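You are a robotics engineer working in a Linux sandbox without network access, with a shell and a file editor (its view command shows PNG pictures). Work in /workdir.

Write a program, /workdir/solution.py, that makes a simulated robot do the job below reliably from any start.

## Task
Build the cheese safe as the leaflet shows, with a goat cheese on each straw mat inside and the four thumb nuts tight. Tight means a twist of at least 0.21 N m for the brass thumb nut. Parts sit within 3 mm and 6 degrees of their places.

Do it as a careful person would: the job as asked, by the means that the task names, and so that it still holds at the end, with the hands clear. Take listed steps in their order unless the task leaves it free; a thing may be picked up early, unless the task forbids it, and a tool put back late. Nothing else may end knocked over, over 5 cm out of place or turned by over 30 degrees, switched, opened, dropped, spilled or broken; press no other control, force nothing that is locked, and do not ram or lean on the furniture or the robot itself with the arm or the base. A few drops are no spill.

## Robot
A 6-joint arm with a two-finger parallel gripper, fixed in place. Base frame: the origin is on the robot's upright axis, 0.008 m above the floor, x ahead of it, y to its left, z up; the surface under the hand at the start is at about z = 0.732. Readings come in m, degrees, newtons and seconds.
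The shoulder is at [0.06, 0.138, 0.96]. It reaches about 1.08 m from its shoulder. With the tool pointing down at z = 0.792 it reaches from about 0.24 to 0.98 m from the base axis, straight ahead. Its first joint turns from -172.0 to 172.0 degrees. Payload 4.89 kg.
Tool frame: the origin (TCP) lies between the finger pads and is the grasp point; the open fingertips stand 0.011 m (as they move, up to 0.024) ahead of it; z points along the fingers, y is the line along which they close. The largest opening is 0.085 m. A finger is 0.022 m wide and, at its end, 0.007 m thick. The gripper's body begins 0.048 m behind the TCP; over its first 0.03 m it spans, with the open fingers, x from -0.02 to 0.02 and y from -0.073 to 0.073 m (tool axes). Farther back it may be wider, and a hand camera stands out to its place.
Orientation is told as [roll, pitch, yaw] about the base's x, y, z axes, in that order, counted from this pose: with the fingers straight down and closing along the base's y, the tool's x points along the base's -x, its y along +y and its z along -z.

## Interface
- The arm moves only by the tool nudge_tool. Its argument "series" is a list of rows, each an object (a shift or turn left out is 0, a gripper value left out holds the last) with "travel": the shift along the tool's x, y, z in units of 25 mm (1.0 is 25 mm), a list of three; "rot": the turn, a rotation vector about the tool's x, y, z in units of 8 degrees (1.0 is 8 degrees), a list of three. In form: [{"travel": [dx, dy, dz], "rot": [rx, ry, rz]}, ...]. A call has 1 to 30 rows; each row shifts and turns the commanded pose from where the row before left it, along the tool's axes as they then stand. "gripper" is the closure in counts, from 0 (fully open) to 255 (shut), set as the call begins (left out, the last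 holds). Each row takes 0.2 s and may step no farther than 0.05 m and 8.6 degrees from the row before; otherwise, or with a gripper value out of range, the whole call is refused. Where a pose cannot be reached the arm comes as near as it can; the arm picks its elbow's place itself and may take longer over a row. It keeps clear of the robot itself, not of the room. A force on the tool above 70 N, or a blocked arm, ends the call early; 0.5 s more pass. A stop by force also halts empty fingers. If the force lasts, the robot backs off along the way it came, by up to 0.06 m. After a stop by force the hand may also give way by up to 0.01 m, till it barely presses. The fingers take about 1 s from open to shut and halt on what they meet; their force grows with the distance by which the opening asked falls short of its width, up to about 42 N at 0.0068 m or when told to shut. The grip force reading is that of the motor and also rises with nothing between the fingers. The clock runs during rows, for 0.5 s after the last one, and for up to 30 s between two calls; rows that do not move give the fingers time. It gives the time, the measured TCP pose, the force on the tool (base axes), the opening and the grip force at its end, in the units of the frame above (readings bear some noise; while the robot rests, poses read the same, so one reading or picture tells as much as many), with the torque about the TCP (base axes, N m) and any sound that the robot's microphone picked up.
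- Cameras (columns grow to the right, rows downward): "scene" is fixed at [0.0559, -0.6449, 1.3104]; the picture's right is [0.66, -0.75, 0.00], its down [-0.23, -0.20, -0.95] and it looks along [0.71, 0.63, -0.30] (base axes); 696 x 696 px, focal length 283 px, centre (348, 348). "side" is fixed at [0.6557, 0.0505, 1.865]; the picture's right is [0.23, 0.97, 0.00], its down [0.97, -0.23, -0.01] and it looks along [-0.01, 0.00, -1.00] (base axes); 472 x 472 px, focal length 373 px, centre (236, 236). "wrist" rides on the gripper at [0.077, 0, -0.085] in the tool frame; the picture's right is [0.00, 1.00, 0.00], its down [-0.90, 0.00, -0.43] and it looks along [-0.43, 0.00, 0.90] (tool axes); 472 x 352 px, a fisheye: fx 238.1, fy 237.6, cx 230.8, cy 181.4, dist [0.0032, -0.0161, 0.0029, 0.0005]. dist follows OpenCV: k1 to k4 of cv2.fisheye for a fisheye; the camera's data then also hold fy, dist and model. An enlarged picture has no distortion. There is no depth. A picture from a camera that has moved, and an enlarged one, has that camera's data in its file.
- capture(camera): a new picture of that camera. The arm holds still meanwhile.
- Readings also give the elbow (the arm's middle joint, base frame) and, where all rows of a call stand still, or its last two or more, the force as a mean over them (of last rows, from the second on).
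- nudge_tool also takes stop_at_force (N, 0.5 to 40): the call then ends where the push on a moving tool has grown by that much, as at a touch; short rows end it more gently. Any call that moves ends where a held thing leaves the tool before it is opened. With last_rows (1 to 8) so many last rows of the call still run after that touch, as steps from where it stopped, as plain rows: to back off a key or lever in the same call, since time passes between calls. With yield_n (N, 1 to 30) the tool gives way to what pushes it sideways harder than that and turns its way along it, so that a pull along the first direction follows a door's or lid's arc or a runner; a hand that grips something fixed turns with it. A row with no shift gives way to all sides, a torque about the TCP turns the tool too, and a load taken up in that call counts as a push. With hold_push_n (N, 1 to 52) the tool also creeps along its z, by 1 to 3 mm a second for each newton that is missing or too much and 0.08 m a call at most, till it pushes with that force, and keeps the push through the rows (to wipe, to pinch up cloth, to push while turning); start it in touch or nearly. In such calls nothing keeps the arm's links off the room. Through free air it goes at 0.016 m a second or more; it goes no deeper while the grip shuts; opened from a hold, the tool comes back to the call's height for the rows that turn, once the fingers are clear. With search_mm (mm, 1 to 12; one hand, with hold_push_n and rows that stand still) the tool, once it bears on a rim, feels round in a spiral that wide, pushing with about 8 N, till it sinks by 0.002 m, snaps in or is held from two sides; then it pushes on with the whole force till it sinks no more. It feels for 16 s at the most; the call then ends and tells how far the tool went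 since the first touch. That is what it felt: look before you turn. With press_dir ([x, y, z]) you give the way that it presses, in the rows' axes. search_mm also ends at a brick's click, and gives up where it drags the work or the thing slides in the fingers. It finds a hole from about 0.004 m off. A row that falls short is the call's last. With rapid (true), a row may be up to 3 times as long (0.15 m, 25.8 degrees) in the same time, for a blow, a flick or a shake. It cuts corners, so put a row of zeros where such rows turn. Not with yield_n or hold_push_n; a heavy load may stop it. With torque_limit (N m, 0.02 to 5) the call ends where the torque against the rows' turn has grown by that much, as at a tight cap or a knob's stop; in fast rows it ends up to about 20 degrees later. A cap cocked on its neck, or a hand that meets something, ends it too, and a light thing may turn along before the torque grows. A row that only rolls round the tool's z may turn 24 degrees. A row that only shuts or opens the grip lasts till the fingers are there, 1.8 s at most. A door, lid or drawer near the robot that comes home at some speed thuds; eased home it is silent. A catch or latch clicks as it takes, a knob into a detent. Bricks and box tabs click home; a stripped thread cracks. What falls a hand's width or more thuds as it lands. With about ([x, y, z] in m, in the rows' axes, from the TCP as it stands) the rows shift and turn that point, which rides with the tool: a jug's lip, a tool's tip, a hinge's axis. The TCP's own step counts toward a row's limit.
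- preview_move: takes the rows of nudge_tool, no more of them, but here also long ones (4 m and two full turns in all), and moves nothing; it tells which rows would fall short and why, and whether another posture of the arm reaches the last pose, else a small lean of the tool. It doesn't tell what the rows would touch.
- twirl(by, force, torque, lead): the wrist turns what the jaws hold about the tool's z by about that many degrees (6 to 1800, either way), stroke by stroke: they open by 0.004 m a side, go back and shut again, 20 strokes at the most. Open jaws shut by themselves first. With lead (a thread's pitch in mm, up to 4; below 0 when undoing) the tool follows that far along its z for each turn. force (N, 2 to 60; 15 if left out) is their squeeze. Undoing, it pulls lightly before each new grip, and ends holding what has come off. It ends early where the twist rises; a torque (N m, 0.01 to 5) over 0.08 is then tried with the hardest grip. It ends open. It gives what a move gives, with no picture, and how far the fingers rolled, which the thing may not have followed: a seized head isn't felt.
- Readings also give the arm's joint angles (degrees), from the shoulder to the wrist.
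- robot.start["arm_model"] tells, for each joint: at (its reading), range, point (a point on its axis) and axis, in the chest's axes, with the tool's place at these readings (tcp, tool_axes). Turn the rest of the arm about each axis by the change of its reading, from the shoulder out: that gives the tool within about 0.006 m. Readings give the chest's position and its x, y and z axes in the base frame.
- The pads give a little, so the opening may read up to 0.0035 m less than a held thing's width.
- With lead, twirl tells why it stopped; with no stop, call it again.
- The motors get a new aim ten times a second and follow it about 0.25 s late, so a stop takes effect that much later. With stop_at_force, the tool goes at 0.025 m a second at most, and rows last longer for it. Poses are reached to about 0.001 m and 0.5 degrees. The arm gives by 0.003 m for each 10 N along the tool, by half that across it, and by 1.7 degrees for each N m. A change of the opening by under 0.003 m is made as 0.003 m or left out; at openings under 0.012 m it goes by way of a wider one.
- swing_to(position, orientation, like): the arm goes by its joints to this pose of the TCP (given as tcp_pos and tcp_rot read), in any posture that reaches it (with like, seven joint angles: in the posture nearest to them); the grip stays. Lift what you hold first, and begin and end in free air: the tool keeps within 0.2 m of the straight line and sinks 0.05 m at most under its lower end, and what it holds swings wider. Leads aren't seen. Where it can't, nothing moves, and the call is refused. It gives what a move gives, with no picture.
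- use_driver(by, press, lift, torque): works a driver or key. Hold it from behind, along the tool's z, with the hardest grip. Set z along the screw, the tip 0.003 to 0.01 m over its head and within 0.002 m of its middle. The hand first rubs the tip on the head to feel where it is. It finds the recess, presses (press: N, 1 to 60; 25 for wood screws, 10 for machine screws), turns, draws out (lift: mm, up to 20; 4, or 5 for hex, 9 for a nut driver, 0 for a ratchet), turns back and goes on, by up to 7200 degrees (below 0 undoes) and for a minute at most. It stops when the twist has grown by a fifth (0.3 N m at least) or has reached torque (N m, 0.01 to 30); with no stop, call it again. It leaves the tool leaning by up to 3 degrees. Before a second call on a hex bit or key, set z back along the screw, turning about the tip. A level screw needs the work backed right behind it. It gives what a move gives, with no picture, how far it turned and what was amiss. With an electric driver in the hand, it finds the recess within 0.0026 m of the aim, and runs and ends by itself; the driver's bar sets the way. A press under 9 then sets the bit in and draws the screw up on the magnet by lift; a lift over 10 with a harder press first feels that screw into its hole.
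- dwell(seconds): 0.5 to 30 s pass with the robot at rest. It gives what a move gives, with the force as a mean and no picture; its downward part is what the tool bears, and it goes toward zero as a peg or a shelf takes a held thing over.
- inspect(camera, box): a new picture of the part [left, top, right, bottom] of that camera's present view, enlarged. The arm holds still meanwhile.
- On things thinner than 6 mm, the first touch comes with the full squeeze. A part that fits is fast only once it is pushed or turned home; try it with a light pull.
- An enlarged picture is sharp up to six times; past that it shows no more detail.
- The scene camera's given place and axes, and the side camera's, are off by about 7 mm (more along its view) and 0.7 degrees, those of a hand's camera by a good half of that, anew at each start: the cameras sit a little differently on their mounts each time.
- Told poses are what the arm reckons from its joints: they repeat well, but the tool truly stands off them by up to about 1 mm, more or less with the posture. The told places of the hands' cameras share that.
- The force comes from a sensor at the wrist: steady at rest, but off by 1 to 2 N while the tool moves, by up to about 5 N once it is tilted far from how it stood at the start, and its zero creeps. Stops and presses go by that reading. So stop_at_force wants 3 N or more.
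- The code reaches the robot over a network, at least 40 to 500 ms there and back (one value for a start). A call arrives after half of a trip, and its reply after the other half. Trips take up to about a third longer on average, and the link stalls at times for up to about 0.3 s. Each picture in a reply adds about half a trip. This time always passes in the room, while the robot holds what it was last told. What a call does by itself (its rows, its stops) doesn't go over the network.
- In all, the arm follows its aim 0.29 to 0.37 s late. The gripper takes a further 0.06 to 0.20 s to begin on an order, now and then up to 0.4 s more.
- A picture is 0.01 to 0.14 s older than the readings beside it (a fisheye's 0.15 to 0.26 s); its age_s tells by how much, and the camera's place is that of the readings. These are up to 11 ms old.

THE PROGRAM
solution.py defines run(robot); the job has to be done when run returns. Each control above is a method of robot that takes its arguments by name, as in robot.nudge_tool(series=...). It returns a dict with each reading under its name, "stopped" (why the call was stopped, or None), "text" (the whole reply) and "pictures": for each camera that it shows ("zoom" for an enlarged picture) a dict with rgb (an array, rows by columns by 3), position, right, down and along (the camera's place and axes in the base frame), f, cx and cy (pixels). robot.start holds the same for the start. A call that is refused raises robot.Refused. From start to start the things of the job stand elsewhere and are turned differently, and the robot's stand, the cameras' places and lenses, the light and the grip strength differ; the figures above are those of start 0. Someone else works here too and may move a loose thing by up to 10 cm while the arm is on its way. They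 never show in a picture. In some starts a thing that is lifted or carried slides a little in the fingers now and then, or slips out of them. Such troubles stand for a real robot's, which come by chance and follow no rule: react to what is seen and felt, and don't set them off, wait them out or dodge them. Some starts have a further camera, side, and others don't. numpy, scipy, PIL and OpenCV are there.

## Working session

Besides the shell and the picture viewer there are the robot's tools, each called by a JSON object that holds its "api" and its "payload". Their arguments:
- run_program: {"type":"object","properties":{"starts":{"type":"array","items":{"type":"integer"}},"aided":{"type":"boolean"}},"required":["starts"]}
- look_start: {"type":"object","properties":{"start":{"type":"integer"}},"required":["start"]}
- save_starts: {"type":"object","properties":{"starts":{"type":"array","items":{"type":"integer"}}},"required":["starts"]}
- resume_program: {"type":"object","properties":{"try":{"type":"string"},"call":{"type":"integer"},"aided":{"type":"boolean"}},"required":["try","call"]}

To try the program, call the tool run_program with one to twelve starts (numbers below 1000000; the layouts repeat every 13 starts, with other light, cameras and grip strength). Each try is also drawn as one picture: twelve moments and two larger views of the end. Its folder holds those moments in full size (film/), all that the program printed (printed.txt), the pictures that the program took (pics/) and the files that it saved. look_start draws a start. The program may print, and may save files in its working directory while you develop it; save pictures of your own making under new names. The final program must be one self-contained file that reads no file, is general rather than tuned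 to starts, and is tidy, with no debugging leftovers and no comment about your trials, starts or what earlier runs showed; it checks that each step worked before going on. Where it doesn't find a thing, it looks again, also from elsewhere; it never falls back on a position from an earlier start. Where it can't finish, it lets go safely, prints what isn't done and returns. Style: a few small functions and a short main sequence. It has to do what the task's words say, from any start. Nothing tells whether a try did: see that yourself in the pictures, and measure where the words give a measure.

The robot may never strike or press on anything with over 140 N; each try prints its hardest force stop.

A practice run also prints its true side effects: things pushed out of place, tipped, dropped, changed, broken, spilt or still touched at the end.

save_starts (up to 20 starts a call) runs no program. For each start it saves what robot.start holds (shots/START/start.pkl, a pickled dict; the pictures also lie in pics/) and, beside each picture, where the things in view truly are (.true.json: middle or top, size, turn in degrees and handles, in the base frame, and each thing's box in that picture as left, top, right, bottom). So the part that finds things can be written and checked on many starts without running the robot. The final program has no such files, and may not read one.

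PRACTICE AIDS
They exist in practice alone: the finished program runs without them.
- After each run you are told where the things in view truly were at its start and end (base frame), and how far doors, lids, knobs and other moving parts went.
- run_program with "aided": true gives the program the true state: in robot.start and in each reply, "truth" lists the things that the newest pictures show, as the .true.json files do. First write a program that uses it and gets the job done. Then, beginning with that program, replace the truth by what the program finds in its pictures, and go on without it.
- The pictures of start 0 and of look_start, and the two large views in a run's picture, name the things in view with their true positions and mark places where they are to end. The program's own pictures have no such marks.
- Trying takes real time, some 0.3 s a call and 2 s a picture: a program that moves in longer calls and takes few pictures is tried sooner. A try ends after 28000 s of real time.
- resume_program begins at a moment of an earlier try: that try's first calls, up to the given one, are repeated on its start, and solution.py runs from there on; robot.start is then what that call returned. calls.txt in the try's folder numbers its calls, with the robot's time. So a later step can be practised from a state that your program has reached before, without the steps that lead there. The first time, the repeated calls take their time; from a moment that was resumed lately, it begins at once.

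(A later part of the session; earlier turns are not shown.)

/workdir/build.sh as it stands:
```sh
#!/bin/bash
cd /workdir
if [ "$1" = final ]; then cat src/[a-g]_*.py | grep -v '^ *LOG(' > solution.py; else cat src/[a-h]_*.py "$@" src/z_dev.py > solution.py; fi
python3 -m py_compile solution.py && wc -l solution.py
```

```bash
cd /workdir && cat src/f_work.py src/h_all.py; cat src/z_dev.py
```

```text
# ---------------------------------------------------------------- choosing a grip

ROOM, LITTLE_ROOM = 0.014, 0.008    # how much wider than a part the jaws open


@dataclass
class Grip:
    tool: np.ndarray        # where the tool takes the part
    in_hand: np.ndarray     # the part's pose in the tool's frame
    width: float
    room: float
    cost: float
    levered: np.ndarray = None      # where the tool is once it has levered a panel up


def twins(kind, pose):
    """The poses that a part can be turned to about its z without a change."""
    return [pose @ frame(yaw=turn) for turn in range(0, 360, kind.symmetry)]


def holds(kind, mm, for_seat):
    """The tool's poses in the frame of a part that it grips, each with its lean."""
    most = {NUT: 0, POST: 30}.get(kind, 45) if for_seat else 90
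    for (x, z), lean, yaw in product(kind.pinches[:1] if for_seat else kind.pinches,
                                     range(-most, most + 1, 5 if for_seat else 15),
                                     range(0, 360, 90 if kind is POST else 360)):
        yield (frame(yaw=yaw) @ FINGERS_DOWN @ frame(x * mm, 0, -z * mm, pitch=lean)
               @ frame(z=0.011 - fingertip(kind.width * mm))), abs(lean)


def upright_grips(part, mm, for_seat):
    """Grips for a part as it is laid out. A panel can rock a little in its slot."""
    kind, foot = part.kind, frame(z=-part.kind.size[2] * mm)
    for pose, (hold, lean) in product(twins(kind, part.pose), holds(kind, mm, for_seat)):
        for rock in (0, -1.5, 1.5, -3, 3) if kind in PANELS else (0,):
            yield Grip(pose @ foot @ frame(roll=rock) @ inv(foot) @ hold, inv(hold),
                       kind.width * mm, ROOM, lean + 4 * abs(rock))


def fallen_grips(part, mm, for_seat):
    """Grips for a part that lies anyhow: from either end, and less deep near the ground."""
    kind, pose = part.kind, part.pose
    if kind in PANELS and not for_seat:
        yield from edge_grips(part, mm)
        return
    flips = either_end(kind, mm)[:1 if for_seat and kind is NUT else 2]
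    shorts = (0, 4, 7) if for_seat or kind.symmetry == ROUND else (0, 4, 9, 15)
    if kind.symmetry == ROUND:
        pose = pose @ frame(yaw=np.degrees(np.arctan2(pose[2, 1], pose[2, 0])))
    for twin, flip, (hold, lean), short in product(twins(kind, pose), flips,
                                                   holds(kind, mm, for_seat), shorts):
        tool = twin @ flip @ hold @ frame(z=-short / 1000)
        yield Grip(tool, inv(tool) @ (twin if kind is NUT else twin @ flip), kind.width * mm,
                   LITTLE_ROOM, lean / 2 + lean_of(tool) / 2 + 3 * short)


def edge_grips(part, mm):
    """Grips for a fallen panel by an edge or a corner. The hand may slant against it: then one
    finger reaches under the edge, and the shutting jaws lever the panel up about its far end."""
    length, thickness, height = np.array(part.kind.size) * mm
    rims = [FINGERS_DOWN @ frame(side * (length / 2 - inward), 0, down, pitch=-side * lean)
            for inward, down, lean in ((0.052, 0, 0), (0.02, 0, 0), (0, 0, 45), (0, 0.02, 90),
                                       (0, height / 2, 90)) for side in (1, -1)]
    for twin, flip, rim in product(twins(part.kind, part.pose), either_end(part.kind, mm), rims):
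        beside, _, inward = apply(inv(rim), -height / 2 * UP)
        edge = twin @ flip @ rim
        for slant, depth in product((0, 20, -20, 35, -35, 48, -48, 60, -60), (0.008, 0.013, 0.02)):
            sine, side = np.sin(np.radians(abs(slant))), np.sign(slant) / 2
            width = (thickness + depth * sine) / np.sqrt(1 - sine ** 2)
            tool = (edge @ frame(y=-side * thickness, roll=slant)
                    @ frame(y=side * width, z=depth - fingertip(width)))
            shut = frame(z=depth - fingertip(thickness))
            levered = edge @ frame(z=2 * inward, roll=slant) @ frame(z=-2 * inward) @ shut
            cost = abs(slant) + lean_of(tool) / 2 + 0.5 / depth + 600 * abs(beside) + 1000 * inward
            yield Grip(tool, inv(rim @ shut), width, LITTLE_ROOM, cost - 75, levered)


def awkwardness(bench, ranges, tool, lift, opening):
    """A cost that grows as the hand comes near to things or to the end of its roll, and as the
    wrist sinks behind the parts, where nothing was measured."""
    if tool[2, 2] > 0.05 or not (reachable(tool) and reachable(backed(tool, lift))):
        return np.inf
    centres, radii = arm_balls(tool, opening)
    way = (backed(tool, 1.0) - tool)[:3, 3]
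    nearest = np.min([ranges(centres + back * way) for back in (0, 0.025, 0.05)], axis=0)
    gaps = (np.r_[nearest, [centres[:, 2] - bench.table()]] - radii).min(1)
    if gaps[-1] < -0.002:
        return np.inf
    crowding = (30 * np.exp(-np.maximum(gaps, -0.02) / 0.006) + 500 * (gaps < 0.0005)).sum()
    behind = (centres[-3:] - bench.base[:3, 3]) @ [1, 0, -1] - 0.05
    return crowding + 2000 * max(0.0, *behind) + (posture(tool)[1] / 100) ** 2


def clears_palm(kind, grip, mm):
    balls = hand_balls(grip.width)
    palm = balls[balls[:, 3] > 0.015]
    return (ranger([Part(kind, grip.in_hand)], mm)(palm[:, :3]) > palm[:, 3] + 0.003).all()


def choose_grip(bench, part, grips, goals, lift, limit):
    """The handiest of some grips and goals (poses with costs) for a part, after their cost."""
    best, ranges = (limit, None, None), bench.ranges(but=part)
    for grip in grips:
        grip.cost += awkwardness(bench, ranges, grip.tool, 0.03, grip.width + grip.room)
        grip.cost += 60 * sum(gap(tool, grip.tool) < 0.01 and norm(turn_between(tool, grip.tool)) < 20
                              for tool in bench.failed_grips)
    grips = [grip for grip in grips if grip.cost < limit and clears_palm(part.kind, grip, bench.mm)]
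    for grip, (goal, cost) in product(sorted(grips, key=lambda grip: grip.cost)[:250], goals):
        if grip.cost + cost < best[0]:
            tool = goal @ inv(grip.in_hand)
            cost += grip.cost + awkwardness(bench, ranges, tool, lift, grip.width + ROOM)
            best = min(best, (cost, grip, goal), key=lambda choice: choice[0])
    return best


def free_places(bench, part, lying=False):
    """Poses (with costs) for a part on the bare table, amid the places where parts were."""
    size, ranges, places = np.array(part.kind.size) * bench.mm, bench.ranges(but=part), []
    body = np.array(list(product(np.linspace(-0.5, 0.5, 5), repeat=3))) * size
    rim = ConvexHull(np.vstack([home.corners(bench.mm)[:, :2] for home in bench.laid_out])).equations
    pairs = sorted(product(bench.laid_out, repeat=2), key=lambda ab: -gap(ab[0].pose, ab[1].pose))
    spots = [frame(*(a.pose + b.pose)[:2, 3] / 2, bench.table(), yaw=yaw_of(a.pose)) for a, b in pairs]
    spots = {tuple(spot[:2, 3] // 0.07): spot for spot in spots}.values()
    attitudes = [frame(pitch=90) @ frame(yaw=90 * k) for k in range(4)] if lying else [np.eye(4)]
    for spot, yaw, attitude in product(spots, range(0, 360, 30), attitudes):
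        middle = spot @ frame(z=abs(attitude[2, :3]) @ size / 2, yaw=yaw) @ attitude
        points = apply(middle, body)
        room = min(ranges(points).min(), 0.04 - (points[:, :2] @ rim[:, :2].T + rim[:, 2]).max())
        if room > 0.01:
            cost = (5 if lying else 1) / room + 100 * abs(norm(spot[:2, 3]) - 0.6)
            places.append((middle @ frame(z=size[2] / 2), cost + 30 * level_gap(spot, part.pose)))
    return sorted(places, key=lambda place: place[1])[:200]


def grips_for(bench, part, for_seat):
    """While a panel stands between the fingers, each finger has to keep to its face."""
    grips = (fallen_grips if part.astray else upright_grips)(part, bench.mm, for_seat)
    return [grip for grip in grips
            if not bench.held or grip.tool[:3, 1] @ bench.arm.pose[:3, 1] > 0.98]


def plan_grip(bench, part, seat):
    """A grip for a part, and where to put it down for a new grip if it cannot go to its seat.
    Only after vain tries may the hand brush against something."""
    kind, limit = part.kind, min(700 + 350 * bench.tries(part), 1400)
    seated = [(pose, 0.0) for pose in twins(kind, bench.on_base(*seat.place))
              if not (kind is ROOF and bench.on_the_work(part))]
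    cost, grip, _ = choose_grip(bench, part, grips_for(bench, part, True), seated,
                                kind.entry * bench.mm + 0.02, limit)
    best = cost, grip, None
    for lying, detour in ((False, 120), (True, 260)):
        if best[0] > detour and not (lying and kind is ROOF):
            goals = [(pose, cost + detour) for pose, cost in free_places(bench, part, lying)]
            choice = choose_grip(bench, part, grips_for(bench, part, False), goals, 0.03, best[0])
            best = choice if choice[1] else best
    if best[1] is None:
        raise Trouble(f"the {kind.name} cannot be reached")
    LOG(' plan', '%.0f' % best[0], _f(best[1].tool), _f(best[1].in_hand), '%.0f' % (1e3 * best[1].width), best[2] is not None and _f(best[2]))
    return best[1:]


# ---------------------------------------------------------------- taking and putting down

def look_again(bench, part, from_above):
    """Measures an upright part just before the grip. If it looks wrong, it counts as astray."""
    kind, camera = part.kind, bench.camera
    views = [from_above, camera.snap(part.pose[:3, 3], 0.6 * kind.size[0] * bench.mm + 0.015)]
    pose, quality = camera.fit(views, kind.outline, part.pose, ANYHOW if kind in PANELS else LEVEL)
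    pose, still = camera.fit(views[1:], kind.outline, pose, SHIFTED, 2)
    LOG(' take', kind.name, _f(pose), _f(inv(part.pose) @ pose), '%.2f %.2f' % (quality, still), TRUE(kind, pose))
    if still < 0.78:
        part.astray = still > 0.4 or bench.tries(part) > 0
        raise Trouble(f"the {kind.name} is not as it seemed")
    return frame(*pose[:3, 3], yaw=yaw_of(pose)) if lean_of(pose) < 5 else pose


def take(bench, part, grip):
    arm, kind, tool = bench.arm, part.kind, grip.tool
    from_above = bench.camera.snap(part.pose[:3, 3], 0.6 * kind.size[0] * bench.mm + 0.015)
    arm.jaws(grip.width + grip.room)
    bench.travel(within_reach(backed(tool, 0.04)))
    if not part.astray:
        tool = look_again(bench, part, from_above) @ inv(part.pose) @ tool
    bench.failed_grips.append(tool)
    free = (arm.move(backed(tool, 0.03))
            and arm.move(tool, step=0.002 if part.astray else 0.005, stop_at_force=6))
    LOG(' down', free, _f(inv(tool) @ arm.pose), arm.force)
    if not free and gap(arm.pose, tool) > 0.003:
        raise Trouble(f"the fingers met something beside the {kind.name}")
    shut_on(bench, part, grip, tool)
    bench.failed_grips.pop()
    bench.loose.remove(part)
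    if grip.levered is not None:
        arm.move(grip.levered, step=0.005, stop_at_force=15)
        LOG(' levered', arm.opening, arm.force, TRUE(kind, arm.pose))


def shut_on(bench, part, grip, tool):
    arm, kind = bench.arm, part.kind
    arm.jaws(grip.width - 0.0025 if kind is CHEESE else 0.0)
    LOG(' shut', arm.opening, '%.4f' % grip.width, arm.squeeze, arm.force)
    if not kind.width * bench.mm - 0.004 < arm.opening < grip.width + 0.004:
        raise Dropped(f"the fingers missed the {kind.name}")
    missed_by = frame(*(inv(arm.pose) @ tool)[:3, 3] * [1, 0, 1])
    bench.held = Part(kind, missed_by @ grip.in_hand, part.astray)


def slide_to(bench, part, grip):
    """Changes the grip on a panel without leaving it, for it does not stand by itself."""
    arm = bench.arm
    shift, turn = (inv(arm.pose) @ grip.tool)[:3, 3], np.radians(turn_between(arm.pose, grip.tool))
    arm.jaws(grip.width + grip.room)
    arm.move(*[arm.pose @ twist(k / 3 * shift, k / 3 * turn) for k in (1, 2, 3)], step=0.005)
    shut_on(bench, part, grip, grip.tool)


def fetch(bench, part, seat):
    """Takes a part. One that lies badly is first set on the table for a better grip.
    Tells whether it is in the hand, ready for its seat."""
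    try:
        grip, stopover = plan_grip(bench, part, seat)
        take(bench, part, grip)
    except Trouble:
        bench.awkward.append(Part(part.kind, part.pose))
        raise
    for _ in range(4):
        if stopover is None:
            return True
        part = set_down(bench, stopover)
        if part.kind not in PANELS:
            bench.loose.append(part)
            let_go(bench)
            return False
        grip, stopover = plan_grip(bench, part, seat)
        slide_to(bench, part, grip)
    raise Trouble(f"no good grip on the {part.kind.name} was found")


def carry(bench, pose):
    """Lifts the held part gently and brings it to a pose."""
    bench.arm.move(raised(bench.arm.pose, 0.025), step=0.008)
    bench.travel(within_reach(pose @ inv(bench.held.pose)))


def let_go(bench):
    arm = bench.arm
    arm.jaws(min(arm.opening + 0.012, MAX_OPENING))
    bench.held = None
    arm.move(within_reach(backed(arm.pose, 0.04)), step=0.01)


def set_down(bench, goal):
    """Lowers the held part until it touches the ground at a pose. Gives it as it stands then."""
    arm = bench.arm
    carry(bench, raised(goal, 0.045))
    bench.measure_held()
    arm.move(raised(goal, 0.025) @ inv(bench.held.pose))
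    arm.lower(0.035, 0.001, 3.5)
    LOG('  put', WHERE(bench, goal))
    return Part(bench.held.kind, arm.pose @ bench.held.pose, astray=True)


# ---------------------------------------------------------------- seating parts

NUT_TORQUES = 0.3, 0.3, 0.3, 0.29, 0.27, 0.26, 0.25, 0.25, 0.24, 0.24    # N m; a weak grip slips


def sight_seat(bench, seat):
    """Measures where a part has to go: a panel goes by the grooves as its posts really stand."""
    bench.track_base(seat.corners)
    goal, grooves = bench.on_base(*seat.place), []
    if seat.kind not in PANELS:
        return goal
    for corner in reversed(seat.corners):
        post, _ = bench.sight(POST, bench.on_base(*POST_SEATS[corner].place))
        both = apply(post, np.eye(3)[:2] * 10 * bench.mm)
        grooves.append(min(apply(inv(goal), both), key=norm))
    (x, y, _), (dx, dy, _) = np.mean(grooves, 0), grooves[0] - grooves[1]
    LOG('  grooves %.2f %.2f %.2f span %.2f' % (x * 1e3, y * 1e3, np.degrees(dy / dx), dx / bench.mm))
    return goal @ frame(x, y, yaw=np.degrees(dy / dx))


def height_over(bench, goal):
    """How far the held part's foot is above where it would be at a pose."""
    foot = [0, 0, -bench.held.kind.size[2] * bench.mm]
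    return (apply(bench.arm.pose @ bench.held.pose, foot) - apply(goal, foot))[2]


def line_up(bench, goal, *heights):
    """Brings the held part's foot over its place, with a correction at each of some heights."""
    foot = bench.held.corners(bench.mm)[1::2].mean(0)
    for height in heights:
        bench.arm.edge_toward(raised(goal, height) @ inv(bench.held.pose), foot)


def feel_for_way(arm):
    down = (-UP @ arm.pose[:3, :3]).tolist()
    arm.nudge([{}], hold_push_n=8, search_mm=3, press_dir=down)


def thread_on(bench, goal, height):
    """Lowers the held part over its rods to a height. Where it catches, it feels for the way."""
    for slack in (0.0012, 0.002, 0.003, 0.003, 0.003):
        bench.arm.lower(height_over(bench, goal) - height + 0.006, 0.002, 8)
        LOG('  lower', WHERE(bench, goal))
        if height_over(bench, goal) < height + slack:
            return
        feel_for_way(bench.arm)
        LOG('  search', WHERE(bench, goal))
    raise Trouble(f"the {bench.held.kind.name} does not go over its rod")


def seat_post(bench, goal):
    """Tips the post's foot inward to pass the brass angle, then outward against it."""
    arm = bench.arm
    thread_on(bench, goal, 0.018)
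    top, grip = (inv(goal) @ arm.pose @ bench.held.pose)[:3, 3], inv(bench.held.pose)
    for yaw, tip in ((0, 0.75), (1.5, 0.9), (-1.5, 0.9), (0, 1.3), (3, 1.1), (-3, 1.1), (0, 0.4)):
        arm.move(goal @ frame(*top, roll=tip, pitch=-tip, yaw=yaw) @ grip)
        LOG('  in', WHERE(bench, goal))
        arm.lower(height_over(bench, goal) + 0.004, 0.001, 9)
        LOG('  lower', WHERE(bench, goal))
        if height_over(bench, goal) < 0.003:
            standing = raised(arm.pose @ bench.held.pose, 0.001)
            arm.move(standing @ frame(roll=-2 * tip, pitch=2 * tip) @ grip)
            LOG('  out', WHERE(bench, goal))
            return
    raise Trouble("the post does not pass its brass angle")


def seat_panel(bench, goal):
    """Tries the panel lightly on the grooves, a little beside each time, and slides it down."""
    arm, entry = bench.arm, POST_HEIGHT * bench.mm
    for attempt in range(1, 21):
        arm.lower(0.014, 0.0005, 3.5)
        LOG('  probe', attempt, WHERE(bench, goal))
        if height_over(bench, goal) < entry - 0.006:
            arm.lower(height_over(bench, goal) + 0.008, 0.002, 9)
            LOG('  lower', WHERE(bench, goal))
            if height_over(bench, goal) < 0.008:
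                return
        arm.move(raised(arm.pose, entry + 0.01 - height_over(bench, goal)), step=0.005)
        bench.measure_held()
        beside = apply(frame(yaw=137.5 * attempt), [0.0003 * np.sqrt(attempt), 0, 0])
        line_up(bench, goal @ frame(*beside), entry + 0.008, entry + 0.005)
    raise Trouble(f"the {bench.held.kind.name} does not go into its grooves")


def seat_part(bench, goal):
    """Carries the held part to its seat and lowers it until it rests there."""
    arm, kind, entry = bench.arm, bench.held.kind, bench.held.kind.entry * bench.mm
    goal = min(twins(kind, goal), key=lambda pose: awkwardness(
        bench, bench.ranges(), pose @ inv(bench.held.pose), entry, arm.opening + 0.01))
    carry(bench, raised(goal, entry + 0.022))
    if not bench.measure_held():
        raise Trouble(f"the {kind.name} is not seen in the hand")
    arm.move(raised(goal, entry + 0.01) @ inv(bench.held.pose))
    line_up(bench, goal, entry + 0.008, entry + 0.005)
    LOG('  line', WHERE(bench, goal))
    if kind is CHEESE:
        arm.lower(0.01, 0.001, 3.5)
        LOG('  lower', WHERE(bench, goal))
    elif kind is POST:
        seat_post(bench, goal)
    elif kind in PANELS:
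        seat_panel(bench, goal)
    else:
        thread_on(bench, goal, entry - 0.003 if kind is NUT else 0.0)


def tighten(bench):
    """Runs the nut down its thread until the wrist feels the torque."""
    arm, (x, y) = bench.arm, bench.arm.pose[:2, 3]
    bench.held = None
    for torque in NUT_TORQUES:
        reply = arm.note(arm.robot.twirl(by=1800, force=15, torque=torque, lead=1.0))
        LOG(' twirl', torque, reply["text"].split('\n')[12:], _f(arm.pose), TRUE(NUT, arm.pose))
        if reply["stopped"]:
            return "torque asked for" in reply["stopped"]
        if lean_of(arm.pose) > 1.5:
            arm.move(tool_pose([x, y, arm.pose[2, 3]], roll=posture(arm.pose)[1]))
    return False


def check_seated(bench, seat):
    """Looks whether a part sits in its place. If not, it counts as loose again."""
    goal = bench.on_base(*seat.place)
    pose, quality = bench.sight(seat.kind, goal)
    beside, above = {CHEESE: (0.0022, 0.005), ROOF: (0.008, 0.0025), NUT: (0.008, 0.002),
                     POST: (0.008, 0.0045)}.get(seat.kind, (0.006, 0.01))
    part = Part(seat.kind, pose, astray=True)
    if (quality < 0.65 or level_gap(pose, goal) > beside
            or part.top(bench.mm) - Part(seat.kind, goal).top(bench.mm) > above):
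        bench.done.remove(seat)
        bench.loose.append(part)
        raise Trouble(f"a {seat.kind.name} does not sit in its place")


def fill(bench, seat):
    """Fits a part in a seat or, if it lies badly for that, puts it down in a better way."""
    kind = seat.kind
    hidden = any(part.kind in (ROOF, NUT) and bench.on_the_work(part) for part in bench.loose)
    goal = bench.on_base(*seat.place) if hidden else sight_seat(bench, seat)
    part = bench.find(kind)
    if not fetch(bench, part, seat):
        return
    if not (kind is NUT and level_gap(part.pose, goal) < 0.005):
        seat_part(bench, goal)
    if kind is NUT and not tighten(bench):
        bench.loose.append(Part(NUT, goal, astray=True))
        raise Trouble("a thumb nut did not get tight")
    let_go(bench)
    bench.done.append(seat)
    check_seated(bench, seat)


def empty_slots(bench):
    return [(pose, 100 * norm(pose[:2, 3])) for home in bench.laid_out if home.kind in PANELS
            and all(level_gap(home.pose, part.pose) > 0.025 for part in bench.loose)
            for pose in twins(home.kind, home.pose)]


def put_aside(bench):
    """Draws the held part out of wherever it is, and stands it on the table or in a slot."""
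    arm, held, ranges = bench.arm, bench.held, bench.ranges()
    lift = max(0.0, bench.free_height([arm.pose]) - arm.pose[2, 3])
    arm.move(within_reach(raised(arm.pose, lift)), step=0.005)
    slots = empty_slots(bench) if held.kind in PANELS else []
    places = slots or free_places(bench, Part(held.kind, arm.pose @ held.pose))
    goal, _ = min(places, key=lambda place: place[1] + awkwardness(
        bench, ranges, place[0] @ inv(held.pose), 0.03, arm.opening + ROOM))
    set_down(bench, goal)
    if slots:
        thread_on(bench, goal, 0.003)
    bench.loose.append(Part(held.kind, goal, astray=True))
    let_go(bench)


def free_hand(bench, trouble):
    """Empties the hand after a trouble, and looks for what has fallen."""
    try:
        if bench.held and not isinstance(trouble, Dropped):
            put_aside(bench)
    except Trouble as further:
        print(f"Also, {further}.")
    lost, point = bench.held, bench.arm.pose[:3, 3]
    let_go(bench)
    if lost:
        bench.search(lost.kind, point)


def build(bench):
    """Fills the seats in the leaflet's order. After a fall it looks after the cheeses again."""
    unchecked, tried = [], []
    while seat := next((seat for seat in SEATS if seat not in bench.done), None):
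        if tried.count(seat) == 12:
            raise Trouble(f"the {seat.kind.name} could not be fitted")
        tried.append(seat)
        try:
            while unchecked and seat.kind is not NUT and not any(map(bench.on_the_work, bench.loose)):
                check_seated(bench, unchecked.pop())
            fill(bench, seat)
        except Lost:
            raise
        except Trouble as trouble:
            print(f"Trying again: {trouble}.")
            LOG('TROUBLE', trouble, seat.kind.name, _f(bench.arm.pose))
            if isinstance(trouble, Dropped):
                unchecked = [seat for seat in bench.done if seat.kind is CHEESE]
            free_hand(bench, trouble)


def run(robot):
    bench = Bench(Arm(robot))
    try:
        bench.measure_base()
        bench.survey([SLATE, CHEESE, POST, *PANELS, ROOF, NUT])
        build(bench)
    except Trouble as trouble:
        print(f"Giving up: {trouble}.")
    missing = [seat.kind.name for seat in SEATS if seat not in bench.done]
    print(f"Not fitted: {', '.join(missing)}." if missing else "The cheese safe is built.")


import warnings as _w;_w.simplefilter("ignore")
_ALL=list(SEATS)


import pickle as _pk, time as _time, traceback as _tb
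_TN={'cheese':'round goat cheese','post':'grooved post','short panel':'short mesh panel','long panel':'long mesh panel','roof':'cheese safe roof','thumb nut':'brass thumb nut','base':'cheese safe base'}
_R=None;_L=None
def LOG(*a):
    print('%d/%.0f'%(_R.n,_R.t),*a,file=_L,flush=True)
def TRUE(kind,pose):
    T=[t for t in (_R.truth or []) if t['name']==_TN.get(kind.name)]
    if not T: return ''
    t=min(T,key=lambda t:norm(pose[:3,3]-t['centre']))
    return 'TRUE %s yaw %s tilt %s z %s'%(t['centre'],t['yaw'],t['tilt'],t['foot_top_z'])
def WHERE(bench,goal):
    arm=bench.arm;k=bench.held.kind;f=frame(z=-k.size[2]*bench.camera.mm)
    return '%s F%s M%s %s'%(_f(inv(goal@f)@arm.pose@bench.held.pose@f),np.round(arm.force@goal[:3,:3],1),np.round(arm.moment@goal[:3,:3],2),TRUE(k,arm.pose@bench.held.pose))
class _Rec:
    def __init__(s,robot):
        s._r=robot;s.start=robot.start;s.Refused=robot.Refused;s.log=[('start',{},s.strip(robot.start))];s.n=0;s.truth=robot.start.get('truth');s.t=0
    def strip(s,r):
        r=dict(r);r['pictures']={k:{a:b for a,b in v.items() if a!='rgb'} for k,v in r.get('pictures',{}).items()};return r
    def __getattr__(s,name):
        def call(**kw):
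            r=getattr(s._r,name)(**kw);s.n+=1
            s.log.append((name,kw,s.strip(r)));s.truth=r.get('truth');s.t=r.get('t',s.t)
            if name=='inspect': cv2.imwrite('z%03d.jpg'%s.n,r['pictures']['zoom']['rgb'][...,::-1],[cv2.IMWRITE_JPEG_QUALITY,96,cv2.IMWRITE_JPEG_SAMPLING_FACTOR,cv2.IMWRITE_JPEG_SAMPLING_FACTOR_444])
            extra=[l for l in r['text'].split('\n') if l.split(':')[0] not in('t','tcp_pos','tcp_rot','force','moment','grip_width','gripper_force','joint angles','elbow','chest position','chest axes') and 'of its own' not in l and 'mean' not in l[:30] and 'joints allow' not in l]
            if (extra or r['stopped']) and name!='twirl': LOG('      [%s]'%name,'STOP' if r['stopped'] else '',[e.replace("the force on the tool changed by as much as was asked; the commanded pose now lies on the row's line, as far along as the tool got",'force') for e in extra])
            return r
        return call
def _f(p):
    e=Rotation.from_matrix(p[:3,:3]).as_euler('xyz',degrees=True)
    return '(%.2f %.2f %.2f | %.2f %.2f %.2f)'%(*(p[:3,3]*1e3),*e)
_run=run
def run(robot):
    global _R,_L
    _R=_Rec(robot);_L=open('dev.txt','w')
    try: _run(_R)
    except Exception: LOG(_tb.format_exc());raise
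    finally: _pk.dump(_R.log,open('log.pkl','wb'))
import sys as _sys
_fit=Camera.fit;_FITS=[]
def _fit2(self,views,outline,pose,spread,reach=4.0,axes=None):
    out=_fit(self,views,outline,pose,spread,reach,axes)
    _R.log.append(('fit',dict(who=_sys._getframe(2 if _sys._getframe(1).f_code.co_name=='best_fit' else 1).f_code.co_name,n=_R.n,views=[(v.n,np.packbits(v.clear),v.tool,v.opening) for v in views],outline=getattr(outline,'__name__',None) or (outline.func.__name__,outline.args),pose=pose,spread=spread,reach=reach,axes=axes,out=out,mm=self.mm,mount=self.mount),{}))
    return out
Camera.fit=_fit2
_vi=View.__init__
def _vi2(self,*a):
    _vi(self,*a);self.n=_R.n
View.__init__=_vi2
_plan=plan_grip
def plan_grip(bench,part,seat):
    _R.log.append(('fit',dict(who='plan',n=_R.n,state=_state(bench),part=(part.kind.name,part.pose,part.astray),seat=_ALL.index(seat),mm=bench.mm),{}))
    t=_time.process_time()
    try: return _plan(bench,part,seat)
    finally:
        if _time.process_time()-t>3: LOG('  planning took %.0f s'%(_time.process_time()-t))
def _state(b):
    P=lambda L:[(p.kind.name,p.pose,p.astray) for p in L]
    return dict(base=b.base,mm=b.mm,mount=b.camera.mount,loose=P(b.loose),laid_out=P(b.laid_out),awkward=P(b.awkward),done=[_ALL.index(s) for s in b.done],failed=list(b.failed_grips))
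_fill=fill
def fill(bench,seat):
    _R.log.append(('fit',dict(who='fill',n=_R.n,state=_state(bench),mm=bench.mm),{}));LOG('fill',seat.kind.name,len(bench.done))
    return _fill(bench,seat)
```

```bash
cd /workdir && cp -r src src_v4 && ./build.sh && nproc && free -g | head -2 && df -h . | tail -1
```

```text
1626 solution.py
2
               total        used        free      shared  buff/cache   available
Mem:               3           0           3           0           0           3
/dev/vda        252G  4.7G   77G   6% /
```

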